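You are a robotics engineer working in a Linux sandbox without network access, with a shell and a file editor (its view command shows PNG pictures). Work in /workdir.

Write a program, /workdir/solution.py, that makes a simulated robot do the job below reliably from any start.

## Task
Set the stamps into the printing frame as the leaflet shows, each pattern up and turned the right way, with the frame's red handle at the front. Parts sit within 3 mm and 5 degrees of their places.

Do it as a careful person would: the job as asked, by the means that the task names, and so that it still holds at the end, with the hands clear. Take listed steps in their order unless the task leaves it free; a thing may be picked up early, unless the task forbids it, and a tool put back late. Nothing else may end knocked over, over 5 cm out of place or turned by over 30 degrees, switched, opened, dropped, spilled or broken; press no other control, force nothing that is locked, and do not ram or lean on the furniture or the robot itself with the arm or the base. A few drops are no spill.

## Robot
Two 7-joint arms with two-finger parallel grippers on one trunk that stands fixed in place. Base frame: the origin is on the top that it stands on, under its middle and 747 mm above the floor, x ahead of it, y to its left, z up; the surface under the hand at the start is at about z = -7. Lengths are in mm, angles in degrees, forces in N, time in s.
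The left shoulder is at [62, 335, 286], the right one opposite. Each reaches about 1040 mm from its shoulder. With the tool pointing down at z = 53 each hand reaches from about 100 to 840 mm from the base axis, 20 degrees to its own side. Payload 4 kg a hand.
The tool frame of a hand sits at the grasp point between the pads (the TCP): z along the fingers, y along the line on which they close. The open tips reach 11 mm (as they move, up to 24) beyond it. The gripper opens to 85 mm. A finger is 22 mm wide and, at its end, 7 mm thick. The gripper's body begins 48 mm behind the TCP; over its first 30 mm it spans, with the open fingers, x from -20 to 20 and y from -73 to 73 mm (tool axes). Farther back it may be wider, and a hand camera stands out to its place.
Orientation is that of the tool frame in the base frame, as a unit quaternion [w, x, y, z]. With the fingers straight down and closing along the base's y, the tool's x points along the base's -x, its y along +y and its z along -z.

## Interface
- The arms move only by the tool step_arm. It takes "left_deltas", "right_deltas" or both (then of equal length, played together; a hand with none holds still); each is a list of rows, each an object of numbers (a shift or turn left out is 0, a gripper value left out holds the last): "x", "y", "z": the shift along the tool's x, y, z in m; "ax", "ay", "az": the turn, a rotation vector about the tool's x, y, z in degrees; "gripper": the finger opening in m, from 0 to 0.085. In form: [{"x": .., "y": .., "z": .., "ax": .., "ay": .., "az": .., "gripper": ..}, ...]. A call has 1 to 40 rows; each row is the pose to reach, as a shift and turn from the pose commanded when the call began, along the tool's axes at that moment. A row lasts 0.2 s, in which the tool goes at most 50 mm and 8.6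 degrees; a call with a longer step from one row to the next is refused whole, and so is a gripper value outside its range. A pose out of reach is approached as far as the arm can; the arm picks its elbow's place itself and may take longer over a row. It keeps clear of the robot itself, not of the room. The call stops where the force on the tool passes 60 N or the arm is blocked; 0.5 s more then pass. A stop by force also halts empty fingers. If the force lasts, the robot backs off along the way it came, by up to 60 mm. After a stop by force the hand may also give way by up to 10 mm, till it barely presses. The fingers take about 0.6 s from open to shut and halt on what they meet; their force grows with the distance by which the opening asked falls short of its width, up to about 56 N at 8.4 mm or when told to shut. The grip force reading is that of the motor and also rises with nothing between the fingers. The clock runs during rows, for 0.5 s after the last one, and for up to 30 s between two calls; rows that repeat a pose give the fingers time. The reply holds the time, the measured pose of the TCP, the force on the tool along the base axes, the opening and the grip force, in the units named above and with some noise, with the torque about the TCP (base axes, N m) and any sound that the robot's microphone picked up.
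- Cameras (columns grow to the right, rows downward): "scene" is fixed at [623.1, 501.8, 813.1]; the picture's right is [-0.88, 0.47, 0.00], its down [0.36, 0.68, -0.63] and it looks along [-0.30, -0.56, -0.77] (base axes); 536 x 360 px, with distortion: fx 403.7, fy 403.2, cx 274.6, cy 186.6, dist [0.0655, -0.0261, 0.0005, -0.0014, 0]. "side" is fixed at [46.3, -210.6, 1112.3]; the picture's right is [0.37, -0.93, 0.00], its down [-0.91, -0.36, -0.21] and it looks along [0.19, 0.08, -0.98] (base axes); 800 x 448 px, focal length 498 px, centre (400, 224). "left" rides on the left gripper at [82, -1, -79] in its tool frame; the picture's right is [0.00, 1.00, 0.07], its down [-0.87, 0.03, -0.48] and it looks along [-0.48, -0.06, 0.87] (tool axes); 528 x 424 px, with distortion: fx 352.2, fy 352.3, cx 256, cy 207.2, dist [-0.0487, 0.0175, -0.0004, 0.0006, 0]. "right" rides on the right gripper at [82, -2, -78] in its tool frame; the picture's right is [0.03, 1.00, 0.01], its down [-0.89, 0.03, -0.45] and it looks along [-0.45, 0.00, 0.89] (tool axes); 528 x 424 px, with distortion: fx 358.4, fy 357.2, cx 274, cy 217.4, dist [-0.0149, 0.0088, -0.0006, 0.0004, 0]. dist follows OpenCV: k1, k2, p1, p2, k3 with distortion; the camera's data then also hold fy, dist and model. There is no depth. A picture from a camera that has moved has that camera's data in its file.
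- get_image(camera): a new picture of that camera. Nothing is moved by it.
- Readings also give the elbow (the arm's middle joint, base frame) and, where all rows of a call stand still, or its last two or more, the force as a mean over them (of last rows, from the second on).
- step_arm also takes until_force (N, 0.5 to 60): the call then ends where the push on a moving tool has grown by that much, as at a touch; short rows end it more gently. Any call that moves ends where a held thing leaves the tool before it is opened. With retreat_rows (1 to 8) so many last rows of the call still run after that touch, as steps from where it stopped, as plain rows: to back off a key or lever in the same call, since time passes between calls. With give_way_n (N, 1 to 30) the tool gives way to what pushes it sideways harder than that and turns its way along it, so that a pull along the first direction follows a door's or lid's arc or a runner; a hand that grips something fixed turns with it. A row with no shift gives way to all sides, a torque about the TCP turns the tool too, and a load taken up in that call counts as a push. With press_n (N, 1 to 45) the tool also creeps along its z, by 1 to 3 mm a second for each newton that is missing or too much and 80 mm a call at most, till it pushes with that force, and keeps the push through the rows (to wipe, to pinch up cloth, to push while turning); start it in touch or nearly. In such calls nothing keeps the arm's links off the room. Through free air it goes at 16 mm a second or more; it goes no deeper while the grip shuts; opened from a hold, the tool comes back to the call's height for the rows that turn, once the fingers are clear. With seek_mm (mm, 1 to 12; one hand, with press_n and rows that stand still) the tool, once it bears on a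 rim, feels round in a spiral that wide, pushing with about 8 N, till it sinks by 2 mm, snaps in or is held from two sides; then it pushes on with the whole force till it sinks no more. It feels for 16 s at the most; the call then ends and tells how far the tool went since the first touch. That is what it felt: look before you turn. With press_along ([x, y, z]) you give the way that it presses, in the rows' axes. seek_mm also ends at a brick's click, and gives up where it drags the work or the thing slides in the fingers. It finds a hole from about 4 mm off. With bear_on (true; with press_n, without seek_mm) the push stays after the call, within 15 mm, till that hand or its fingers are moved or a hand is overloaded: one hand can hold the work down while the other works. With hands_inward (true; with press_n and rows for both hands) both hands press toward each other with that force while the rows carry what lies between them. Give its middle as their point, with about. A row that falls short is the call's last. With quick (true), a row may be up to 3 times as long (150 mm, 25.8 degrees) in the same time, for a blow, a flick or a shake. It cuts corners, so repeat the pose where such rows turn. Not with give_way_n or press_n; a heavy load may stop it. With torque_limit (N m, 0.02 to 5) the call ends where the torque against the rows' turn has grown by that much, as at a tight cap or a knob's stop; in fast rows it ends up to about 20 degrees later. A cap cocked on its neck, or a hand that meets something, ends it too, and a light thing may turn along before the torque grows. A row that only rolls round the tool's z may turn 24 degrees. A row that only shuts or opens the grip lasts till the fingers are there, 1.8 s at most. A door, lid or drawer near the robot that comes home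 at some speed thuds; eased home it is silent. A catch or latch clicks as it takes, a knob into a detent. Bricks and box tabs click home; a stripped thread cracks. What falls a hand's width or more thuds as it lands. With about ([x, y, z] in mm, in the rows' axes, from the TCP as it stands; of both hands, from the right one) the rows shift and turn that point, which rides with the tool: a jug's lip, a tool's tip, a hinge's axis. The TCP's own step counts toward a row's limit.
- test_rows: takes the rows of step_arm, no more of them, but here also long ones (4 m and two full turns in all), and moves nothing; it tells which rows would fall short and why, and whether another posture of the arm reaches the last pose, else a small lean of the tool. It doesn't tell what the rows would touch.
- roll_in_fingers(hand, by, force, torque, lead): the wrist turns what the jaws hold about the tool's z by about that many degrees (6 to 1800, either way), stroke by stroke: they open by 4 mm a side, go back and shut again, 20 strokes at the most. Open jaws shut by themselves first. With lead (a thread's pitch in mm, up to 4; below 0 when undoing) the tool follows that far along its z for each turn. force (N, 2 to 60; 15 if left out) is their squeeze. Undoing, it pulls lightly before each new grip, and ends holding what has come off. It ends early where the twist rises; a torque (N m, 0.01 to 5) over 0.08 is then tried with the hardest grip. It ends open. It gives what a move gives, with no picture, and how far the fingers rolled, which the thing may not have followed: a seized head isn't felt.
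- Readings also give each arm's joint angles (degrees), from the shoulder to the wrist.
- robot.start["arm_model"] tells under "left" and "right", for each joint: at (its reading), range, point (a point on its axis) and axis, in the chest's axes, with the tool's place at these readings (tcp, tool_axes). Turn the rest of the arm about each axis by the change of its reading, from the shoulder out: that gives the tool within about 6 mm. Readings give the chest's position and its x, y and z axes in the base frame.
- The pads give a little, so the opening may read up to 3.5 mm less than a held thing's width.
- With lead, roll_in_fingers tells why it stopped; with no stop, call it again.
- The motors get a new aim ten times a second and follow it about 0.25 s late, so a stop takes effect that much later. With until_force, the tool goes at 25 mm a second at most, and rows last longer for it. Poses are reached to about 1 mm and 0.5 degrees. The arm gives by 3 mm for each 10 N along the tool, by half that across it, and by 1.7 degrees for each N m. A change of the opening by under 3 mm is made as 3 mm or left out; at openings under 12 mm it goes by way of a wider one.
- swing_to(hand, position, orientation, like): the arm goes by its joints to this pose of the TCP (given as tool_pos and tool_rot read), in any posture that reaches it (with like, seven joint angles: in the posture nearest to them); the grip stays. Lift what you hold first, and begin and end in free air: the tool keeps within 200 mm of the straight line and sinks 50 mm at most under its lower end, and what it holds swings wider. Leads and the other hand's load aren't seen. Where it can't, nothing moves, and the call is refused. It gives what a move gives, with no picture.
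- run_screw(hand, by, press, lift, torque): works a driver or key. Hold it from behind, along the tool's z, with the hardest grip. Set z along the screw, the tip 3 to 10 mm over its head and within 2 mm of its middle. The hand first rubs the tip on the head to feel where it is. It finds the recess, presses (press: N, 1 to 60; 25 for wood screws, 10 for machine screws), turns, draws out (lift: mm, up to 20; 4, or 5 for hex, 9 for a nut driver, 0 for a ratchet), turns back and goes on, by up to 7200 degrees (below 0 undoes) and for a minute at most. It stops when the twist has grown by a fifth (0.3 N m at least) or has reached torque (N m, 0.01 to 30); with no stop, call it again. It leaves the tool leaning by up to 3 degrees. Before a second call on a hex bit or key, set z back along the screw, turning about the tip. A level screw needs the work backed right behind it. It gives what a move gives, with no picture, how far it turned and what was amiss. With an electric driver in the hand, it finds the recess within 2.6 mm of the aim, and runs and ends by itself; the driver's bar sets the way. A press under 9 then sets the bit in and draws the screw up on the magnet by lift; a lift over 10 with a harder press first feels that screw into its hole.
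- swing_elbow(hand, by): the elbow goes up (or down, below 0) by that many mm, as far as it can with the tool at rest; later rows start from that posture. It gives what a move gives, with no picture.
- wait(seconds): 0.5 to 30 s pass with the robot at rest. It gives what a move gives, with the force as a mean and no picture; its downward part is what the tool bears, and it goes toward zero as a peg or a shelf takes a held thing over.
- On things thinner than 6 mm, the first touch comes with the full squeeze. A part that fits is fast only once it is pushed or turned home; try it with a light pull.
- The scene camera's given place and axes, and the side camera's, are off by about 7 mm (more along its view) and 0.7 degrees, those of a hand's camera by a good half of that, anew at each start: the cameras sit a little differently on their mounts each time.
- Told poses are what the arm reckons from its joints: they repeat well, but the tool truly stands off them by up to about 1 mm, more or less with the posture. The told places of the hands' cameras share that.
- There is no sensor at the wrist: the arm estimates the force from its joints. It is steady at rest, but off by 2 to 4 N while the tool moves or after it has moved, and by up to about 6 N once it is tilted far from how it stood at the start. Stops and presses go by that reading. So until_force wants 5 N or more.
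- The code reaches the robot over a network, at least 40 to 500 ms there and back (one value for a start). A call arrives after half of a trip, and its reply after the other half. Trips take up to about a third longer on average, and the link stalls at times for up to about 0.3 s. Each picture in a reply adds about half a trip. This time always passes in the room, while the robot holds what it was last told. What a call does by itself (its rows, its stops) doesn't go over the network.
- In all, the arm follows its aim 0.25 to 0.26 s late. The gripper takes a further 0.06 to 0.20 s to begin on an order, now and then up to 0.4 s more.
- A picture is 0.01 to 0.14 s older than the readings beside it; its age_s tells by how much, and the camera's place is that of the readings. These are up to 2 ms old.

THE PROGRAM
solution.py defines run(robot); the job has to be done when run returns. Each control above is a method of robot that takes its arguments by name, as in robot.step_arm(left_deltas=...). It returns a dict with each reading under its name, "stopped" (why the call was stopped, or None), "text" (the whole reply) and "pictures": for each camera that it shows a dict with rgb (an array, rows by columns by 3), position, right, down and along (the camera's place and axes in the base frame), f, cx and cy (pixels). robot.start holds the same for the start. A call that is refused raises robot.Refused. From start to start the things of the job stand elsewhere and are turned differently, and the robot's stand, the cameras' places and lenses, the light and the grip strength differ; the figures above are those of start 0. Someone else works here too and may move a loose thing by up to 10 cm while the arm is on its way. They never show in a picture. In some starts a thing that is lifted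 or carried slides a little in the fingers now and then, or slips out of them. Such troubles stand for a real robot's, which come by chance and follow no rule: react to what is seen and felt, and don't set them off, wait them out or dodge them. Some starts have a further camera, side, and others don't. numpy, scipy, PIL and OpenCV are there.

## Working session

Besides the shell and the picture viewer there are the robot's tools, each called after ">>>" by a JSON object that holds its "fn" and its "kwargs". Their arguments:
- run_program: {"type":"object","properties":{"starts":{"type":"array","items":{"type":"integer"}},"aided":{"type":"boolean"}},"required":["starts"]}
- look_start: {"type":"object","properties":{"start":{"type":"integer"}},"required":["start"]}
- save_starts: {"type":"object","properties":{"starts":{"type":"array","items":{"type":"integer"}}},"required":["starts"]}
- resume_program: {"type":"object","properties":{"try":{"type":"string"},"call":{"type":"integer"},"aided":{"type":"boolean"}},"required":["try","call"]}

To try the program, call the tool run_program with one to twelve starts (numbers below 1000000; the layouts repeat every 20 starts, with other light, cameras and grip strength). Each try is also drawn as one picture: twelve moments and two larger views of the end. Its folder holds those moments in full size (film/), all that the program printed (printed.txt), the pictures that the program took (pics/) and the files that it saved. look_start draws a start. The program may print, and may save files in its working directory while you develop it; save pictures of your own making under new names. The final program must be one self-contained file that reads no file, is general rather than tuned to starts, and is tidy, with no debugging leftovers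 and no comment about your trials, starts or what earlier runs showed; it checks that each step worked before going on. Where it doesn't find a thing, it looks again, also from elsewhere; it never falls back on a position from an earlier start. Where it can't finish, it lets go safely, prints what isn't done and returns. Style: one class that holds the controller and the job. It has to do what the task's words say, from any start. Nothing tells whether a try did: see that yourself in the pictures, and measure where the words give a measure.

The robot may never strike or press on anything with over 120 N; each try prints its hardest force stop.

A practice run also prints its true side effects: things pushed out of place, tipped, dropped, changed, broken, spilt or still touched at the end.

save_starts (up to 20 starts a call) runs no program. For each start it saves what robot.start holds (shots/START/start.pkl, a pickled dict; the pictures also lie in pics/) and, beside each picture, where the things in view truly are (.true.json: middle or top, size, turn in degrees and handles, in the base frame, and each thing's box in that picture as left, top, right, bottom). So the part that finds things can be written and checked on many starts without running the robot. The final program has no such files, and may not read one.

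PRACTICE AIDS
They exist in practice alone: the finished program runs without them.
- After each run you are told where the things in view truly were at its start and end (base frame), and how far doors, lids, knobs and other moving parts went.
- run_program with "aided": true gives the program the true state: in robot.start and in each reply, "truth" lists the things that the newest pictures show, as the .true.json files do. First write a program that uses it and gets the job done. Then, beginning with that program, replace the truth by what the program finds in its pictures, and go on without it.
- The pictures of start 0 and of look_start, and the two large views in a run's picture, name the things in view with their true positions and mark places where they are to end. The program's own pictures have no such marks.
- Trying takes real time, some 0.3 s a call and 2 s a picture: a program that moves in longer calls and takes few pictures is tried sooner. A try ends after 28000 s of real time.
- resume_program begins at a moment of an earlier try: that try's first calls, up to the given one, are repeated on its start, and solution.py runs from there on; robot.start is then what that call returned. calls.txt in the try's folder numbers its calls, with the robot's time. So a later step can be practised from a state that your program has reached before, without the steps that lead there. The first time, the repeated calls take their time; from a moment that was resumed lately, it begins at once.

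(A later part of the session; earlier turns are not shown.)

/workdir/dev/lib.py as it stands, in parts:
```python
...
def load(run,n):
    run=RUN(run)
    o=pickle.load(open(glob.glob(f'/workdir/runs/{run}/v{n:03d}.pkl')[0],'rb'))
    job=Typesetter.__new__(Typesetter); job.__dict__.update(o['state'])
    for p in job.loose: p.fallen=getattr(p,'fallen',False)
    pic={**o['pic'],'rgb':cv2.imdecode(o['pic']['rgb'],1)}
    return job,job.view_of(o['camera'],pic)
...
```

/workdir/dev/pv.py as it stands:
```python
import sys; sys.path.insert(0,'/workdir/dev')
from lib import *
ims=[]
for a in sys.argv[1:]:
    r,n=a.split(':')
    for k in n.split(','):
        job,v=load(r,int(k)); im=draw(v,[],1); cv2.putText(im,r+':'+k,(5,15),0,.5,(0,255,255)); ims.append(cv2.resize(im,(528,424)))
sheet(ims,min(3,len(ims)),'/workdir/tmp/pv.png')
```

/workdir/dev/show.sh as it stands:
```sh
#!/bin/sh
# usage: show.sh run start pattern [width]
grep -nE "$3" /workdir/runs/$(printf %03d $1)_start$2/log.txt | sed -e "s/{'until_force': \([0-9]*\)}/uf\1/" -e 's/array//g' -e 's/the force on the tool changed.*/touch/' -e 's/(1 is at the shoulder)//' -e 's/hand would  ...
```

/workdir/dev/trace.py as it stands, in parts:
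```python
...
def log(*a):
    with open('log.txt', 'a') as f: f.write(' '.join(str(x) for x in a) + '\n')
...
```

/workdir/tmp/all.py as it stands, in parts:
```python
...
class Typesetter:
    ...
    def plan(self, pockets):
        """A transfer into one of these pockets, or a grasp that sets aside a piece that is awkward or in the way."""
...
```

>>> {"fn": "run_program", "kwargs": {"starts": [4,7,8,12,15,10], "aided": true}}

```text
start 4: the program ran to its end; ended at 1328 s after 765 calls; force stops 0; side effects: none; picture: runs/019_start4/film.png
truly, at the start (base frame, mm): printing frame middle [279.0, -39.0, 6.0], turned -100.0 degrees; chevron stamp middle [175.0, -291.0, 7.0], turned -176.0 degrees; chevron stamp middle [96.0, 131.0, 7.0], turned 123.0 degrees; diamond stamp middle [302.0, -274.0, 7.0], turned 65.0 degrees; chevron stamp middle [260.0, -337.0, 7.0], turned -81.0 degrees; chevron stamp middle [322.0, -220.0, 7.0], turned -98.0 degrees; cross stamp middle [185.0, 246.0, 7.0], turned -87.0 degrees; bar stamp middle [67.0, -235.0, 7.0], turned -133.0 degrees; dot stamp middle [152.0, -185.0, 7.0], turned 66.0 degrees; bar stamp middle [372.0, 310.0, 7.0], turned -26.0 degrees; cross stamp middle [235.0, 130.0, 7.0], turned -20.0 degrees; bar stamp middle [308.0, 119.0, 7.0], turned -64.0 degrees; chevron stamp middle [375.0, 129.0, 7.0], turned 94.0 degrees; diamond stamp middle [223.0, 312.0, 7.0], turned 94.0 degrees; chevron stamp middle [223.0, -189.0, 7.0], turned -15.0 degrees; bar stamp middle [365.0, 235.0, 7.0], turned 164.0 degrees
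truly, at the end (base frame, mm): printing frame middle [279.0, -40.0, 6.0], turned -100.0 degrees; chevron stamp middle [332.0, -90.0, 24.0], turned 80.0 degrees; chevron stamp middle [237.0, 9.0, 24.0], turned -10.0 degrees; diamond stamp middle [339.0, -51.0, 24.0], turned -10.0 degrees; chevron stamp middle [222.0, -71.0, 24.0], turned -10.0 degrees; chevron stamp middle [354.0, 30.0, 24.0], turned -100.0 degrees; cross stamp middle [299.0, 40.0, 24.0], turned -10.0 degrees; bar stamp middle [215.0, -111.0, 24.0], turned 170.0 degrees; dot stamp middle [284.0, -41.0, 24.0], turned -10.0 degrees; bar stamp middle [278.0, -80.0, 24.0], turned -100.0 degrees; cross stamp middle [271.0, -121.0, 24.0], turned 80.0 degrees; bar stamp middle [291.0, -1.0, 24.0], turned -100.0 degrees; chevron stamp middle [325.0, -131.0, 24.0], turned 80.0 degrees; diamond stamp middle [229.0, -30.0, 24.0], turned 80.0 degrees; chevron stamp middle [347.0, -10.0, 24.0], turned -100.0 degrees; bar stamp middle [244.0, 49.0, 24.0], turned -10.0 degrees
All stamps and both strips are set in the frame.
seated 17 real 1228 pics 123 MEASURE:1 DROPPED:13 SEARCH:16 STRAY:9 ASIDE:10 WAYIN:17 NOFRAME:20 NOTTHERE:7 FALLEN:7 UNREACH:10 NOROUTE:2 SLID:2 HANDOVER:2

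start 7: the program ran to its end; ended at 1562 s after 1037 calls; force stops 0; side effects: none; picture: runs/019_start7/film.png
truly, at the start (base frame, mm): printing frame middle [304.0, -7.0, 5.0], turned -88.0 degrees; chevron stamp middle [257.0, 153.0, 6.0], turned -160.0 degrees; chevron stamp middle [133.0, -222.0, 6.0], turned -175.0 degrees; diamond stamp middle [81.0, -167.0, 6.0], turned 81.0 degrees; chevron stamp middle [254.0, 224.0, 6.0], turned -176.0 degrees; chevron stamp middle [329.0, -348.0, 6.0], turned -80.0 degrees; cross stamp middle [318.0, -287.0, 6.0], turned -62.0 degrees; bar stamp middle [130.0, 27.0, 6.0], turned 167.0 degrees; dot stamp middle [318.0, 244.0, 6.0], turned 2.0 degrees; bar stamp middle [58.0, 161.0, 6.0], turned 36.0 degrees; cross stamp middle [288.0, -199.0, 6.0], turned 11.0 degrees; bar stamp middle [358.0, -217.0, 6.0], turned -74.0 degrees; chevron stamp middle [331.0, 159.0, 6.0], turned -95.0 degrees; diamond stamp middle [82.0, 235.0, 6.0], turned -71.0 degrees; chevron stamp middle [519.0, -257.0, 6.0], turned 14.0 degrees; bar stamp middle [140.0, 292.0, 6.0], turned -173.0 degrees
truly, at the end (base frame, mm): printing frame middle [305.0, 6.0, 5.0], turned -92.0 degrees; chevron stamp middle [371.0, 45.0, 23.0], turned -92.0 degrees; chevron stamp middle [256.0, 50.0, 23.0], turned -2.0 degrees; diamond stamp middle [369.0, 4.0, 23.0], turned 178.0 degrees; chevron stamp middle [253.0, -34.0, 23.0], turned -2.0 degrees; chevron stamp middle [367.0, -37.0, 23.0], turned 88.0 degrees; cross stamp middle [309.0, -78.0, 23.0], turned 88.0 degrees; bar stamp middle [252.0, -75.0, 23.0], turned 178.0 degrees; dot stamp middle [311.0, 7.0, 23.0], turned 178.0 degrees; bar stamp middle [258.0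, 92.0, 23.0], turned -2.0 degrees; cross stamp middle [315.0, 89.0, 23.0], turned 88.0 degrees; bar stamp middle [310.0, -36.0, 23.0], turned -92.0 degrees; chevron stamp middle [372.0, 87.0, 23.0], turned -91.0 degrees; diamond stamp middle [255.0, 8.0, 23.0], turned 87.0 degrees; chevron stamp middle [366.0, -79.0, 23.0], turned 88.0 degrees; bar stamp middle [314.0, 47.0, 23.0], turned -92.0 degrees
Stopped: too many attempts have failed.
Not set: back strip; front strip.
seated 15 real 1546 pics 170 MEASURE:1 WAYIN:28 DROPPED:25 SEARCH:18 NOFRAME:27 FALLEN:13 ASIDE:17 STRAY:9 NOTTHERE:8 UNREACH:30 NOROUTE:7 SLID:3 INSERTFAIL:3 GRIPBAD:1 PICKFAIL:4

start 8: the program ran to its end; ended at 1016 s after 635 calls; force stops 0; side effects: none; picture: runs/019_start8/film.png
truly, at the start (base frame, mm): printing frame middle [316.0, -140.0, 12.0], turned -89.0 degrees; chevron stamp middle [133.0, -203.0, 12.0], turned 155.0 degrees; chevron stamp middle [178.0, 11.0, 12.0], turned 157.0 degrees; diamond stamp middle [155.0, -371.0, 12.0], turned 162.0 degrees; chevron stamp middle [212.0, 115.0, 12.0], turned 174.0 degrees; chevron stamp middle [261.0, 159.0, 12.0], turned -93.0 degrees; cross stamp middle [117.0, 155.0, 12.0], turned -125.0 degrees; bar stamp middle [352.0, -327.0, 12.0], turned -170.0 degrees; dot stamp middle [360.0, 58.0, 12.0], turned -6.0 degrees; bar stamp middle [298.0, -372.0, 12.0], turned -12.0 degrees; cross stamp middle [237.0, 34.0, 12.0], turned 9.0 degrees; bar stamp middle [356.0, 154.0, 12.0], turned 144.0 degrees; chevron stamp middle [137.0, 92.0, 12.0], turned -95.0 degrees; diamond stamp middle [223.0, -309.0, 12.0], turned -88.0 degrees; chevron stamp middle [377.0, -387.0, 12.0], turned 0.0 degrees; bar stamp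 middle [222.0, -381.0, 12.0], turned 172.0 degrees
truly, at the end (base frame, mm): printing frame middle [314.0, -141.0, 12.0], turned -90.0 degrees; chevron stamp middle [374.0, -62.0, 28.0], turned -90.0 degrees; chevron stamp middle [375.0, -180.0, 28.0], turned 90.0 degrees; diamond stamp middle [265.0, -142.0, 28.0], turned -180.0 degrees; chevron stamp middle [376.0, -219.0, 28.0], turned 90.0 degrees; chevron stamp middle [374.0, -101.0, 28.0], turned -90.0 degrees; cross stamp middle [320.0, -62.0, 28.0], turned -180.0 degrees; bar stamp middle [320.0, -102.0, 28.0], turned 90.0 degrees; dot stamp middle [321.0, -141.0, 28.0], turned 1.0 degrees; bar stamp middle [265.0, -63.0, 28.0], turned -180.0 degrees; cross stamp middle [321.0, -220.0, 28.0], turned 0.0 degrees; bar stamp middle [321.0, -181.0, 28.0], turned 90.0 degrees; chevron stamp middle [266.0, -102.0, 28.0], turned 0.0 degrees; diamond stamp middle [374.0, -141.0, 28.0], turned -179.0 degrees; chevron stamp middle [267.0, -181.0, 28.0], turned 0.0 degrees; bar stamp middle [267.0, -221.0, 28.0], turned -179.0 degrees
All stamps and both strips are set in the frame.
seated 17 real 934 pics 94 MEASURE:1 DROPPED:9 SEARCH:7 NOFRAME:13 STRAY:2 ASIDE:5 WAYIN:19 SLID:3 PICKFAIL:1 GRIPBAD:1 UNREACH:31 FALLEN:2 HANDOVER:2 NOROUTE:6

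start 12: the program ran to its end; ended at 1150 s after 665 calls; force stops 0; side effects: none; picture: runs/019_start12/film.png
truly, at the start (base frame, mm): printing frame middle [342.0, -8.0, 7.0], turned -95.0 degrees; chevron stamp middle [282.0, 175.0, 8.0], turned 177.0 degrees; chevron stamp middle [152.0, 95.0, 8.0], turned -80.0 degrees; diamond stamp middle [281.0, -212.0, 8.0], turned 81.0 degrees; chevron stamp middle [301.0, 255.0, 8.0], turned -174.0 degrees; chevron stamp middle [394.0, 270.0, 8.0], turned -79.0 degrees; cross stamp middle [125.0, -38.0, 8.0], turned 21.0 degrees; bar stamp middle [153.0, -116.0, 8.0], turned -129.0 degrees; dot stamp middle [352.0, 341.0, 8.0], turned 1.0 degrees; bar stamp middle [387.0, -312.0, 8.0], turned 1.0 degrees; cross stamp middle [167.0, 187.0, 8.0], turned 162.0 degrees; bar stamp middle [229.0, 283.0, 8.0], turned -75.0 degrees; chevron stamp middle [196.0, -365.0, 8.0], turned -146.0 degrees; diamond stamp middle [400.0, -198.0, 8.0], turned 78.0 degrees; chevron stamp middle [196.0, -188.0, 8.0], turned -25.0 degrees; bar stamp middle [384.0, 186.0, 8.0], turned 147.0 degrees
truly, at the end (base frame, mm): printing frame middle [343.0, -8.0, 7.0], turned -94.0 degrees; chevron stamp middle [287.0, -46.0, 25.0], turned -4.0 degrees; chevron stamp middle [294.0, 39.0, 25.0], turned -4.0 degrees; diamond stamp middle [291.0, -4.0, 25.0], turned 85.0 degrees; chevron stamp middle [405.0, -56.0, 25.0], turned 85.0 degrees; chevron stamp middle [415.0, 73.0, 25.0], turned -94.0 degrees; cross stamp middle [343.0, -94.0, 25.0], turned 86.0 degrees; bar stamp middle [353.0, 34.0, 25.0], turned -94.0 degrees; dot stamp middle [349.0, -9.0, 25.0], turned 176.0 degrees; bar stamp middle [284.0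, -89.0, 25.0], turned -4.0 degrees; cross stamp middle [356.0, 77.0, 25.0], turned 176.0 degrees; bar stamp middle [297.0, 82.0, 25.0], turned -4.0 degrees; chevron stamp middle [401.0, -98.0, 25.0], turned 86.0 degrees; diamond stamp middle [408.0, -13.0, 25.0], turned 86.0 degrees; chevron stamp middle [412.0, 30.0, 25.0], turned -95.0 degrees; bar stamp middle [347.0, -51.0, 25.0], turned 86.0 degrees
Stopped: the next piece can't be found or can't be reached.
Not set: back strip; front strip.
seated 15 real 1181 pics 127 MEASURE:1 DROPPED:15 SEARCH:17 NOFRAME:19 WAYIN:15 NOTTHERE:3 STRAY:7 ASIDE:6 FALLEN:3

start 15: the program ran to its end; ended at 963 s after 709 calls; force stops 0; side effects: none; picture: runs/019_start15/film.png
truly, at the start (base frame, mm): printing frame middle [332.0, -9.0, 5.0], turned -86.0 degrees; chevron stamp middle [240.0, -262.0, 6.0], turned -171.0 degrees; chevron stamp middle [112.0, 252.0, 6.0], turned 150.0 degrees; diamond stamp middle [296.0, -169.0, 6.0], turned 71.0 degrees; chevron stamp middle [248.0, 184.0, 6.0], turned -173.0 degrees; chevron stamp middle [125.0, -136.0, 6.0], turned -155.0 degrees; cross stamp middle [280.0, 137.0, 6.0], turned -179.0 degrees; bar stamp middle [301.0, -233.0, 6.0], turned -171.0 degrees; dot stamp middle [169.0, 163.0, 6.0], turned 15.0 degrees; bar stamp middle [355.0, -206.0, 6.0], turned -10.0 degrees; cross stamp middle [260.0, -352.0, 6.0], turned -6.0 degrees; bar stamp middle [333.0, 179.0, 6.0], turned -58.0 degrees; chevron stamp middle [351.0, -295.0, 6.0], turned -98.0 degrees; diamond stamp middle [279.0, 320.0, 6.0], turned 108.0 degrees; chevron stamp middle [353.0, 271.0, 6.0], turned -26.0 degrees; bar stamp middle [212.0, 293.0, 6.0], turned 135.0 degrees
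truly, at the end (base frame, mm): printing frame middle [327.0, -9.0, 5.0], turned -87.0 degrees; chevron stamp middle [382.0, 32.0, 21.0], turned -87.0 degrees; chevron stamp middle [282.0, -51.0, 21.0], turned 3.0 degrees; diamond stamp middle [384.0, -6.0, 21.0], turned 94.0 degrees; chevron stamp middle [389.0, -82.0, 21.0], turned 93.0 degrees; chevron stamp middle [278.0, 26.0, 21.0], turned 3.0 degrees; cross stamp middle [328.0, 67.0, 21.0], turned -177.0 degrees; bar stamp middle [285.0, -88.0, 21.0], turned -177.0 degrees; dot stamp middle [332.0, -9.0, 21.0], turned 93.0 degrees; bar stamp middle [330.0, 29.0, 21.0], turned -87.0 degrees; cross stamp middle [337.0, -85.0, 21.0], turned -87.0 degrees; bar stamp middle [335.0, -47.0, 21.0], turned -87.0 degrees; chevron stamp middle [387.0, -44.0, 21.0], turned 94.0 degrees; diamond stamp middle [280.0, -12.0, 21.0], turned 94.0 degrees; chevron stamp middle [381.0, 70.0, 21.0], turned -87.0 degrees; bar stamp middle [276.0, 65.0, 21.0], turned -177.0 degrees
All stamps and both strips are set in the frame.
seated 17 real 930 pics 102 MEASURE:1 DROPPED:12 SEARCH:10 FALLEN:3 UNREACH:58 ASIDE:6 WAYIN:17 NOFRAME:12 NOROUTE:12 STRAY:1 SLID:3 HANDOVER:1

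start 10: the program ran to its end; ended at 1452 s after 724 calls; force stops 0; side effects: none; picture: runs/019_start10/film.png
truly, at the start (base frame, mm): printing frame middle [341.0, 9.0, 6.0], turned -89.0 degrees; chevron stamp middle [361.0, 158.0, 7.0], turned -83.0 degrees; chevron stamp middle [273.0, 250.0, 7.0], turned -159.0 degrees; diamond stamp middle [367.0, 243.0, 7.0], turned 97.0 degrees; chevron stamp middle [220.0, -181.0, 7.0], turned -164.0 degrees; chevron stamp middle [369.0, 323.0, 7.0], turned -161.0 degrees; cross stamp middle [227.0, -357.0, 7.0], turned -110.0 degrees; bar stamp middle [139.0, 257.0, 7.0], turned 142.0 degrees; dot stamp middle [300.0, -169.0, 7.0], turned -11.0 degrees; bar stamp middle [125.0, 65.0, 7.0], turned -26.0 degrees; cross stamp middle [149.0, -253.0, 7.0], turned 65.0 degrees; bar stamp middle [151.0, 125.0, 7.0], turned -79.0 degrees; chevron stamp middle [386.0, -261.0, 7.0], turned 100.0 degrees; diamond stamp middle [113.0, -158.0, 7.0], turned 80.0 degrees; chevron stamp middle [201.0, -281.0, 7.0], turned 33.0 degrees; bar stamp middle [254.0, 184.0, 7.0], turned 54.0 degrees
truly, at the end (base frame, mm): printing frame middle [342.0, 10.0, 6.0], turned -90.0 degrees; chevron stamp middle [403.0, 49.0, 23.0], turned -91.0 degrees; chevron stamp middle [403.0, 89.0, 23.0], turned -90.0 degrees; diamond stamp middle [403.0, 10.0, 23.0], turned 179.0 degrees; chevron stamp middle [293.0, -30.0, 23.0], turned 0.0 degrees; chevron stamp middle [402.0, -70.0, 23.0], turned 90.0 degrees; cross stamp middle [347.0, -69.0, 23.0], turned -90.0 degrees; bar stamp middle [293.0, -69.0, 23.0], turned 180.0 degrees; dot stamp middle [349.0, 10.0, 23.0], turned 0.0 degrees; bar stamp middle [348.0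, 50.0, 23.0], turned 90.0 degrees; cross stamp middle [348.0, 90.0, 23.0], turned 180.0 degrees; bar stamp middle [294.0, 91.0, 23.0], turned 179.0 degrees; chevron stamp middle [403.0, -30.0, 23.0], turned 90.0 degrees; diamond stamp middle [294.0, 11.0, 23.0], turned 180.0 degrees; chevron stamp middle [294.0, 50.0, 23.0], turned 0.0 degrees; bar stamp middle [348.0, -29.0, 23.0], turned -90.0 degrees
Stopped: the next piece can't be found or can't be reached.
Not set: back row, stamp 5; back strip; front strip.
seated 14 real 1475 pics 133 MEASURE:1 WAYIN:15 UNREACH:80 NOROUTE:23 DROPPED:6 SEARCH:9 NOFRAME:49 FALLEN:2 ASIDE:2 STRAY:5 NOTTHERE:2
```

```bash
cd /workdir && P='plan|DROPPED|STRAY|FALLEN|NOTTHERE|ASIDE|HANDOVER|PICKFAIL|INSERTFAIL|insert|SEATBAD|searched|GRIPBAD|SLID'; echo ==7; dev/show.sh 19 7 "$P|WAYIN" 120 | grep -B12 -E 'INSERTFAIL' | grep -vE 'plan.*cost [0-9]' ; echo ...;  dev/show.sh 19 7 "$P" 120 | tail -14; echo ==12;  dev/show.sh 19 12 "$P" 150 | tail -10; echo ==10;  dev/show.sh 19 10 "$P" 150 | tail -22
```

```text
==7
878:searched {} 6
882:NOTTHERE chevron True
912: SLID q 0.90 l 0.95 [0.4 2.4 -3.5 1.6 0.0 -0.1]
936:FALLEN chevron (255.8 40.5 41.4 | 3.6 t90) up 0.00 q 0.99 l 0.82 7.2s
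942:WAYIN
949:WAYIN
982:WAYIN
985:INSERTFAIL 11 held True
--
1052:DROPPED bar (84.4 617.9 416.0 | 133.0 t0)
1053:ASIDE
1056: GRIPBAD q 0.31 l 0.00 [-0.0 0.0 -0.0 0.0 0.0 0.0]
1072: SLID q 0.92 l 0.83 [-0.2 -0.5 -4.7 -0.0 0.7 -0.1]
1074:WAYIN
1081:WAYIN
1088:WAYIN
1117:FALLEN chevron (256.9 38.1 38.0 | -3.8 t89) up 0.01 q 0.96 l 0.81 4.8s
1122:INSERTFAIL 6 held True
--
1407:insert 6 held False
1414: plan cross (256.1 -147.8 -7.0 | -2.0 t0) right pocket 9 cost -10 spare 16 (0.0 0.0 32.8 | 90.0 t0) 0.1s
1424:WAYIN
1429:insert 9 held False
1436: plan chevron (148.6 56.1 -6.9 | 94.0 t0) right pocket 11 cost -0 spare 16 (-0.0 -3.5 34.4 | 90.0 t12) 0.2s
1446:WAYIN
1453:WAYIN
1460:WAYIN
1489:FALLEN chevron (258.3 70.9 40.5 | 178.3 t84) up -0.11 q 0.90 l 0.83 3.4s
1494:WAYIN
1497:INSERTFAIL 11 held True
...
1571: plan chevron (132.2 52.7 -6.8 | 87.8 t0) right pocket 11 cost 19 spare 16 (-0.0 -3.5 34.4 | 90.0 t12) 0.3s
1576: plan chevron (131.5 51.8 -6.9 | 88.1 t0) right pocket 11 cost -0 spare 16 (-0.0 -3.5 34.4 | 90.0 t12) 0.2s
1591:insert 11 held False
1595: plan bar (131.8 -47.5 -7.3 | 118.3 t0) right pocket 14 cost 28 spare 16 (-0.0 -3.5 34.4 | -90.0 t12) 0.3s
1598: plan bar (132.1 -47.6 -6.9 | 118.3 t0) right pocket 14 cost 11 spare 16 (-0.0 -3.5 34.4 | -90.0 t12) 0.2s
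1613:insert 14 held False
1617: plan diamond (82.5 235.4 -7.0 | 18.7 t0) right pocket 12 cost 63 spare 16 (-0.0 -9.6 34.4 | 90.0 t35) 0.6s
1620: plan diamond (82.5 235.6 -7.0 | 18.7 t0) right pocket 12 cost 41 spare 16 (-0.0 -9.6 34.4 | 90.0 t35) 0.3s
1636:insert 12 held False
1640: plan strip (429.9 -304.2 -6.8 | 69.2 t0) right pocket 16 cost 11 spare 16 (0.0 0.0 34.3 | 0.0 t0) 0.2s
1645: plan strip (430.1 -304.8 -7.6 | 69.2 t0) right pocket 16 cost -14 spare 16 (0.0 0.0 34.3 | 0.0 t0) 0.2s
1653:DROPPED strip (206.7 9.3 110.2 | 87.9 t0)
1678:FALLEN strip (223.6 -22.0 28.3 | 88.2 t90) up -0.00 q 1.00 l 0.84 1.2s
1679:searched {} 2
==12
1142:ASIDE
1150: plan cross (345.9 -85.5 40.8 | -5.8 t25) left pocket None cost 21 spare 16 (0.0 0.0 32.6 | -90.0 t0) 0.3s
1153:NOTTHERE cross False
1154: plan None 8.3s
1179:searched {} 4
1180: plan None 6.6s
1182:searched {} 4
1183: plan None 6.4s
1185:searched {} 4
1186: plan None 6.4s
==10
639: plan bar (161.6 18.7 -6.0 | 1.1 t0) right pocket 14 cost -15 spare 16 (0.0 0.0 33.0 | 90.0 t0) 0.1s
654:insert 14 held False
658: plan strip (460.7 -227.4 -5.7 | 97.6 t0) right pocket 16 cost 17 spare 16 (0.0 0.0 34.3 | 0.0 t0) 0.2s
661: plan strip (462.3 -227.1 -6.0 | 97.5 t0) right pocket 16 cost -1 spare 16 (0.0 0.0 34.3 | 0.0 t0) 0.2s
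669:DROPPED strip (298.9 -43.4 110.5 | 91.0 t0)
693:FALLEN chevron (374.4 -67.1 41.2 | -121.3 t86) up -0.08 q 0.87 l 0.83 4.5s
722:STRAY strip (372.0 -44.3 15.9 | 58.6 t28) up 0.89 q 0.75 l 0.78 1.0s
723:searched {} 3
724: plan chevron (374.4 -67.1 41.2 | -121.3 t86) right pocket None cost 119 spare 16 (0.0 -25.7 24.5 | -90.0 t45) 1.2s
727:NOTTHERE chevron True
728: plan None 1.7s
977:STRAY chevron (402.8 -74.3 4.7 | 89.7 t7) up 0.99 q 0.65 l 0.72 0.6s
978:searched {} 3
979: plan None 11.8s
1193:STRAY chevron (405.6 65.7 13.7 | -94.3 t39) up 0.77 q 0.66 l 0.96 2.9s
1217:searched {} 3
1218: plan None 9.3s
1359:STRAY chevron (410.3 32.9 44.3 | -90.2 t10) up 0.99 q 0.68 l 0.95 3.0s
1383:searched {} 3
1384: plan chevron (410.3 32.9 44.3 | -90.2 t10) right pocket None cost 8 spare 16 (0.0 0.0 33.0 | 90.0 t0) 0.1s
1387:NOTTHERE chevron False
1388: plan None 1.5s
```

```bash
cd /workdir && dev/show.sh 19 7 "look" 60 | sed -n '/^\(8[5-9]\|9[0-8]\)[0-9]:/p;/^14[4-9][0-9]:/p' | tr '\n' ';'; echo; dev/show.sh 19 10 "look" 60 | sed -n '/^\(6[6-9]\|7[0-3]\)[0-9]:/p' | tr '\n' ';'; dev/show.sh 19 12 'plan|DROPPED|STRAY|FALLEN|NOTTHERE|ASIDE|look|empty|SEARCH' 130 | tail -32
```

```text
856: look 82 right #519;881: look 83 right #522;902: look 84 right #539;911: look 85 right #547;915: look 86 right #550;939: look 87 right #554;946: look 88 right #560;953: look 89 right #566;956: look 90 right #569;979: look 91 right #572;989: look 92 right #578;1443: look 148 right #900;1450: look 149 right #906;1457: look 150 right #912;1464: look 151 right #918;1467: look 152 right #921;1491: look 153 right #924;
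660: look 72 right #446;672: look 73 right #456;695: look 74 right #459;718: look 75 right #462;721: look 76 right #466;726: look 77 right #469;731: look 78 right #472;1092:STRAY bar (297.7 91.5 3.8 | -4.5 t7) up 0.99 q 0.77 l 0.75 1.5s
1094: look 117 left #623
1106:empty 7 q 0.62 l 0.30 [0.2 -0.6 -0.4 0.0 -0.0 -0.4]
1113:empty 14 q 0.51 l 0.27 [0.5 0.2 -0.4 0.0 -0.0 0.1]
1114:empty 15 q 0.56 l 0.00 [1.1 -5.0 -0.1 0.0 0.0 0.0]
1115:empty 16 q 0.48 l 0.39 [0.3 -3.8 0.2 -0.0 0.0 0.1]
1117: look 118 left #626
1119: look 119 left #629
1121: look 120 left #632
1123: look 121 left #635
1125: look 122 left #638
1127: plan bar (295.5 106.8 40.3 | -3.8 t4) left pocket None cost 9 spare 16 (0.0 0.0 32.6 | -90.0 t0) 0.2s
1129: look 123 left #641
1130:NOTTHERE bar False
1131: plan strip (283.5 -75.6 42.7 | 43.9 t2) left pocket None cost 4 spare 16 (0.0 0.0 34.3 | 0.0 t0) 0.2s
1135: look 124 left #646
1136: plan strip (283.1 -76.5 38.0 | 44.0 t2) left pocket None cost -13 spare 16 (0.0 0.0 34.3 | 0.0 t0) 0.2s
1142:ASIDE
1144: look 125 left #653
1150: plan cross (345.9 -85.5 40.8 | -5.8 t25) left pocket None cost 21 spare 16 (0.0 0.0 32.6 | -90.0 t0) 0.3s
1152: look 126 left #660
1153:NOTTHERE cross False
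1154: plan None 8.3s
1155:SEARCH {'dot': 1}
1157: look 127 left #663
1177:empty 15 q 0.19 l 0.00 [-2.3 -0.0 -0.2 0.0 0.0 -3.9]
1178:empty 16 q 0.58 l 0.00 [-3.1 4.1 -0.2 -0.0 0.0 0.0]
1180: plan None 6.6s
1181:SEARCH {}
1183: plan None 6.4s
1184:SEARCH {}
1186: plan None 6.4s
```

```bash
cd /workdir && python dev/pv.py 19.7:86,87,88 19.10:73,77 19.12:127; cd dev; python - <<'EOF'
from lib import *
job,v=load('19.12',127); print(sorted(job.seated))
for p in job.loose: print(p.kind,p.pose[:3,3],p.pose[2,2],p.fallen)
EOF
```

```text
[0, 1, 2, 3, 4, 5, 6, 8, 9, 10, 11, 12, 13]
chevron [286.48 -35.95   3.12] 0.9538429607705374 False
bar [297.72  91.49   3.82] 0.9915414292300893 False
strip [482.1  233.8   -5.36] 0.9999999999999999 False
strip [ 274.64 -165.46   -5.18] 1.0 False
```

View /workdir/tmp/pv.png

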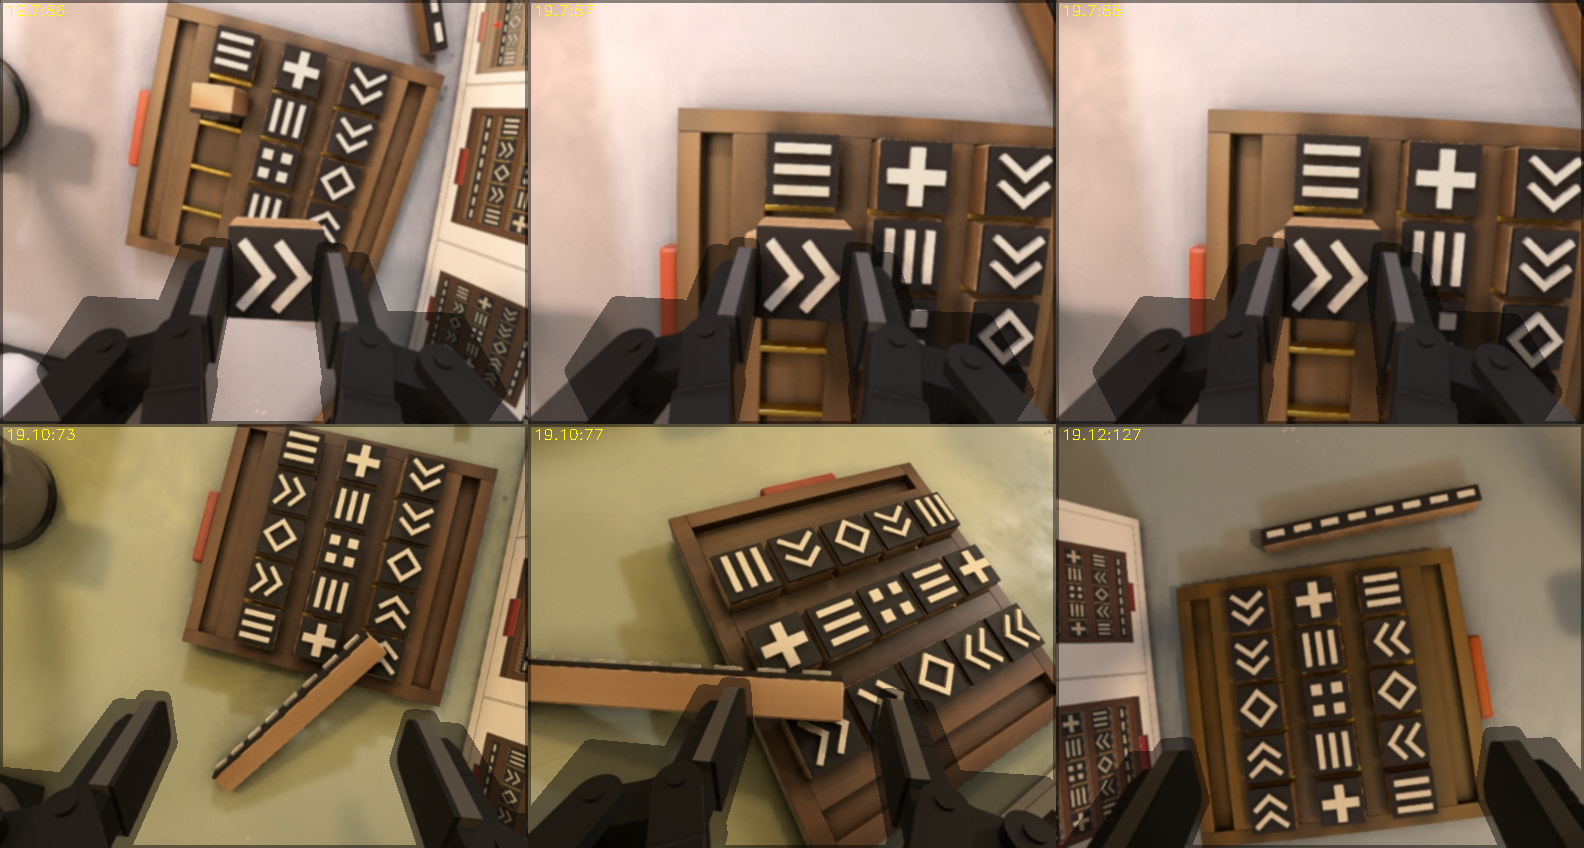

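```bash
cd /workdir/dev && cat > t28.py <<'EOF'
from lib import *
import re
ims=[]
for s in (4,7,10,12):
    L=open(f'/workdir/runs/019_start{s}/log.txt').read().split('\n')
    for i,l in enumerate(L):
        w=l.split()
        if w[:1]==['look']: n=int(w[1])
        if w[:1]==['plan']: plan=l
        if w[:1]==['NOTTHERE']:
            print(s,n,l,plan[:60])
EOF
python t28.py; cd ..; dev/show.sh 19 10 'UNREACH|NOROUTE|plan|SEARCH|MEASURE|leaflet' 200 | head -40
```

```text
4 37 NOTTHERE dot False  plan dot (228.7 -109.1 29.1 | 74.8 t23) left pocket None co
4 41 NOTTHERE dot False  plan dot (228.5 -108.8 29.4 | 74.7 t23) left pocket None co
4 45 NOTTHERE dot False  plan dot (228.9 -108.7 29.4 | 74.3 t23) left pocket None co
4 48 NOTTHERE dot True  plan dot (218.6 59.2 46.5 | -94.5 t77) right pocket None co
4 51 NOTTHERE dot False  plan dot (228.1 -108.3 29.5 | 74.8 t23) left pocket None co
4 57 NOTTHERE dot False  plan dot (229.2 -107.7 29.0 | 74.9 t23) left pocket None co
4 72 NOTTHERE dot False  plan dot (221.7 -109.0 24.6 | 78.9 t16) right pocket None c
7 31 NOTTHERE chevron False  plan chevron (328.4 30.2 31.8 | 142.5 t29) right pocket Non
7 61 NOTTHERE dot True  plan dot (380.8 135.6 23.4 | -93.8 t7) left pocket None cos
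7 68 NOTTHERE dot True  plan dot (320.9 214.4 12.2 | -139.3 t83) right pocket None 
7 83 NOTTHERE chevron True  plan chevron (247.9 24.2 41.6 | -0.4 t88) right pocket None
7 93 NOTTHERE chevron True  plan chevron (255.8 40.5 41.4 | 3.6 t90) right pocket None 
7 96 NOTTHERE chevron True  plan chevron (254.4 41.2 37.6 | -2.3 t89) right pocket None
7 108 NOTTHERE chevron True  plan chevron (257.6 38.4 43.7 | -2.3 t81) right pocket None
7 124 NOTTHERE chevron True  plan chevron (257.6 42.3 41.1 | -1.4 t85) right pocket None
10 77 NOTTHERE chevron True  plan chevron (374.4 -67.1 41.2 | -121.3 t86) right pocket N
10 133 NOTTHERE chevron False  plan chevron (410.3 32.9 44.3 | -90.2 t10) right pocket Non
12 22 NOTTHERE diamond False  plan diamond (401.2 -198.7 -5.1 | 77.5 t0) right pocket 2 c
12 123 NOTTHERE bar False  plan bar (295.5 106.8 40.3 | -3.8 t4) left pocket None cost
12 126 NOTTHERE cross False  plan cross (345.9 -85.5 40.8 | -5.8 t25) left pocket None c
49:MEASURE ['left', 'right'] -5.62 0.9927 (347.0 9.1 18.2 | -88.9 t0) ['[-2.7 -4.1 -10.6 -0.2 0.1 -0.1]', '[-0.3 -1.8 3.4 0.6 -0.2 -0.1]']
52:leaflet (502.1 -33.0 -5.6 | -88.9 t0) in frame (45.2 154.3 -23.8 | 0.0 t0) ch0 ch0 di0 ch180 ch180 cr0 ba0 do0 ba0 cr0 ba90 ch90 di0 ch90 ba90 st0 st0
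61: plan chevron (272.9 249.3 -5.7 | -159.6 t0) right pocket 0 cost 2 spare 16 (0.0 0.0 33.0 | 180.0 t0) 0.8s
64: plan chevron (273.0 250.0 -5.9 | -159.5 t0) right pocket 0 cost -13 spare 16 (0.0 0.0 33.0 | 180.0 t0) 0.8s
84: plan chevron (361.3 157.6 -5.8 | -82.6 t0) right pocket 1 cost 2 spare 16 (0.0 0.0 33.0 | 180.0 t0) 0.6s
87: plan chevron (360.8 158.0 -5.9 | -82.8 t0) right pocket 1 cost -15 spare 16 (0.0 0.0 33.0 | 180.0 t0) 0.6s
106: plan diamond (367.4 242.6 -5.9 | 6.9 t0) right pocket 2 cost 4 spare 16 (0.0 0.0 33.0 | 0.0 t0) 0.5s
109: plan diamond (367.1 242.6 -5.8 | 7.0 t0) right pocket 2 cost -12 spare 16 (0.0 0.0 33.0 | 0.0 t0) 0.5s
129: plan chevron (385.7 -262.2 -5.7 | 99.3 t0) right pocket 3 cost 5 spare 16 (0.0 0.0 33.0 | 0.0 t0) 0.3s
132: plan chevron (386.0 -261.4 -5.9 | 99.2 t0) right pocket 3 cost -15 spare 16 (0.0 0.0 33.0 | 0.0 t0) 0.3s
151: plan chevron (369.4 322.9 -6.2 | -161.3 t0) left pocket 4 cost 23 spare 16 (0.0 0.0 33.0 | 180.0 t0) 0.2s
159: plan chevron (368.3 323.3 -5.9 | -161.2 t0) left pocket 4 cost -12 spare 16 (0.0 0.0 33.0 | 180.0 t0) 0.2s
178: plan dot (300.4 -170.1 -5.7 | 79.2 t0) left pocket 7 cost 3 spare 16 (0.0 0.0 33.0 | 180.0 t0) 0.8s
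181: plan dot (300.1 -169.4 -5.9 | 79.2 t0) left pocket 7 cost -15 spare 16 (0.0 0.0 33.0 | 180.0 t0) 0.7s
200: plan cross (149.1 -252.7 -5.6 | 65.1 t0) left pocket 9 cost 8 spare 16 (0.0 0.0 33.0 | 90.0 t0) 0.6s
201: UNREACH left 18 (149.1 -252.7 27.4 | 155.1 t0) left (row 18: the arm would meet the robot's body; short by 48.0 mm and 1.0 degrees; no clear posture reaches the last pose from here; it do
202: NOROUTE left (149.1 -252.7 83.5 | 155.1 t0) 1.0s
203: plan cross (149.1 -252.7 -5.6 | 65.1 t0) left pocket 9 cost 8 spare 16 (0.0 0.0 33.0 | -90.0 t0) 0.6s
204: UNREACH left 11 (149.1 -252.7 27.4 | -24.9 t0) left (row 11: the arm would meet the robot's body; short by 53.0 mm and 0.0 degrees; no clear posture reaches the last pose from here; it do
205: NOROUTE left (149.1 -252.7 83.5 | -24.9 t0) 0.7s
206: plan cross (226.7 -356.9 -5.6 | 69.9 t0) left pocket 9 cost 16 spare 16 (0.0 0.0 33.0 | 180.0 t0) 0.6s
209: plan cross (227.3 -357.2 -5.9 | 70.1 t0) left pocket 9 cost -6 spare 16 (0.0 0.0 33.0 | 180.0 t0) 0.6s
218:SEARCH {'cross': 1}
242: plan cross (345.6 -142.4 -5.6 | 82.3 t0) left pocket 9 cost 4 spare 16 (0.0 0.0 33.0 | 180.0 t0) 0.8s
245: plan cross (346.4 -142.6 -5.7 | 82.4 t0) left pocket 9 cost -15 spare 16 (0.0 0.0 33.0 | 180.0 t0) 0.7s
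264: plan bar (254.1 184.1 -6.0 | 54.1 t0) left pocket 8 cost 17 spare 16 (0.0 0.0 33.0 | 0.0 t0) 0.6s
268: plan bar (253.2 184.0 -6.1 | 54.1 t0) left pocket 8 cost 25 spare 16 (-3.6 0.0 34.6 | 0.0 t12) 0.6s
271: plan bar (253.4 184.1 -6.2 | 54.1 t0) left pocket 8 cost 10 spare 16 (-3.6 0.0 34.6 | 0.0 t12) 0.5s
291: plan cross (149.1 -252.7 -5.6 | 65.1 t0) left pocket 5 cost 20 spare 16 (-0.0 -3.6 34.6 | 90.0 t12) 0.4s
294: plan cross (148.6 -253.0 -5.8 | 64.9 t0) left pocket 5 cost 3 spare 16 (-0.0 -3.6 34.6 | 90.0 t12) 0.3s
314: plan bar (125.8 64.8 -5.6 | 153.4 t0) left pocket 6 cost 24 spare 16 (-3.6 0.0 34.6 | 0.0 t12) 0.3s
317: plan bar (124.8 65.1 -6.1 | 153.4 t0) left pocket 6 cost 20 spare 10 (-3.6 0.0 34.6 | 0.0 t12) 0.3s
336: plan chevron (200.7 -281.3 -5.8 | 33.1 t0) left pocket 11 cost 8 spare 16 (0.0 0.0 33.0 | -90.0 t0) 0.5s
339: plan chevron (201.4 -281.0 -5.9 | 33.1 t0) left pocket 11 cost -14 spare 16 (0.0 0.0 33.0 | -90.0 t0) 0.4s
358: plan diamond (113.2 -158.0 -5.9 | 80.1 t0) left pocket 12 cost 9 spare 16 (0.0 0.0 33.0 | 90.0 t0) 0.3s
361: plan diamond (112.6 -158.1 -5.9 | 80.0 t0) left pocket 12 cost -8 spare 16 (0.0 0.0 33.0 | 90.0 t0) 0.3s
370:SEARCH {'diamond': 1}
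394: plan diamond (140.2 -45.8 12.7 | 53.2 t89) left pocket None cost 170 spare 16 (0.0 -25.3 12.8 | -135.0 t90) 0.1s
397: plan diamond (141.4 -46.8 13.8 | 52.8 t89) left pocket None cost 151 spare 16 (0.0 -25.3 12.8 | -135.0 t90) 0.1s
409:SEARCH {'diamond': 1}
```

```bash
cd /workdir; for s in 10 15 8; do grep UNREACH runs/019_start$s/log.txt | sed -e 's/.*(row [0-9]*: //' -e 's/short by.*degrees//' -e 's/(1 is at the shoulder)//' | cut -c1-70 | sort | uniq -c | sort -rn | head -5; echo; done; dev/show.sh 19 10 'UNREACH|NOROUTE|play|elbow|look' 170 | sed -n '/^7[3-9][0-9]:/p' | head -24;  python dev/pv.py 19.4:36,37,48 19.7:61,68,93
```

```text
      6 joint 1 at its end ; ; another posture of the arm reaches the 
      4 the arm would meet the robot's body; ; no clear posture reaches the la
      4 the arm would meet the robot's body; ; another posture of the arm reac
      4 joint 1 at its end ; ; another posture of the arm reaches the la
      4 joint 1 at its end ; ; another posture of the arm reaches t

     14 the arm would meet the robot's body; ; another posture of the arm reac
      3 joint 7 at its end ; ; another posture of the arm reaches the la
      2 joint 7 at its end ; ; another posture of the arm reaches the last pos
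      2 joint 7 at its end ; ; another posture of the arm reaches
      2 joint 6, 7 at its end ; ; another posture of the arm 

      4 joint 1 at its end ; ; another posture of the arm reaches the
      3 joint 1, 7 at its end ; ; another posture of the arm reaches the last 
      2 joint 7 at its end ; short by 3.0 mm and 4.0 degre
      2 joint 7 at its end ; ; anoth
      2 joint 1 at its end ; ; another posture of the arm reaches the last pos

730: play #471 t=802 r 4 (462.4 -113.3 227.3 | 140.0 t28) e [-0.9 -0.4 -0.7 0.2 -0.5 -0.1] F [-0.9, -0.1, 1.0] gap 84.8 j7 150.1 
731: look 78 right #472
753: play #474 t=812 r 3 (414.3 -23.5 206.2 | 140.0 t28) e [0.2 -0.5 0.7 -0.2 -0.1 0.0] F [0.3, 0.6, -0.2] gap 84.8 j7 141.4 
754: look 79 right #475
776: play #477 t=824 r 8 (463.8 -329.3 206.4 | 100.0 t28) e [-0.1 1.6 -0.3 -0.1 0.1 0.2] F [-0.2, -0.4, 0.8] gap 84.8 j7 151.9 
777: look 80 right #478
778: elbow t=832 [ 300. -268. 626.] [ 289. -286. 636.] j7 148.9 
779: play #481 t=835 r 6 (243.8 -326.4 206.5 | 100.0 t28) e [-0.1 -0.4 0.1 0.0 0.1 -0.0] F [0.3, -0.3, 1.0] gap 84.8 j7 160.1 
780: look 81 right #482
781: play #484 t=844 r 8 (178.9 -41.2 206.2 | 120.0 t28) e [-0.2 0.5 0.5 0.0 0.1 0.0] F [0.2, -0.6, 0.9] gap 84.8 j7 115.8 
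782: look 82 right #485
783: play #487 t=854 r 8 (272.5 227.6 205.9 | 120.0 t28) e [1.8 0.3 0.2 -0.2 0.2 0.1] F [0.3, -0.2, 1.8] gap 84.8 j7 96.4 
784: look 83 right #488
785: play #490 t=864 r 6 (492.5 224.7 205.8 | 120.0 t28) e [-0.5 -1.1 0.8 0.0 0.1 0.0] F [-0.7, -0.8, 0.9] gap 84.8 j7 93.6 
786: look 84 right #491
787: play #493 t=873 r 10 (405.0 55.5 207.0 | 56.9 t14) e [-0.8 -0.4 -0.4 0.4 -0.6 -0.4] F [-1.3, 0.1, 0.7] gap 84.8 j7 46.3 
788: elbow t=876 [ 81. -90. 631.] [ 145. -172. 667.] j7 24.1 
789: play #495 t=878 r 9 (326.7 -95.7 207.3 | 0.0 t28) e [-0.0 0.5 0.5 0.4 0.1 0.3] F [-0.1, 0.8, 2.1] gap 84.8 j7 -54.6 
790: look 85 right #496
```

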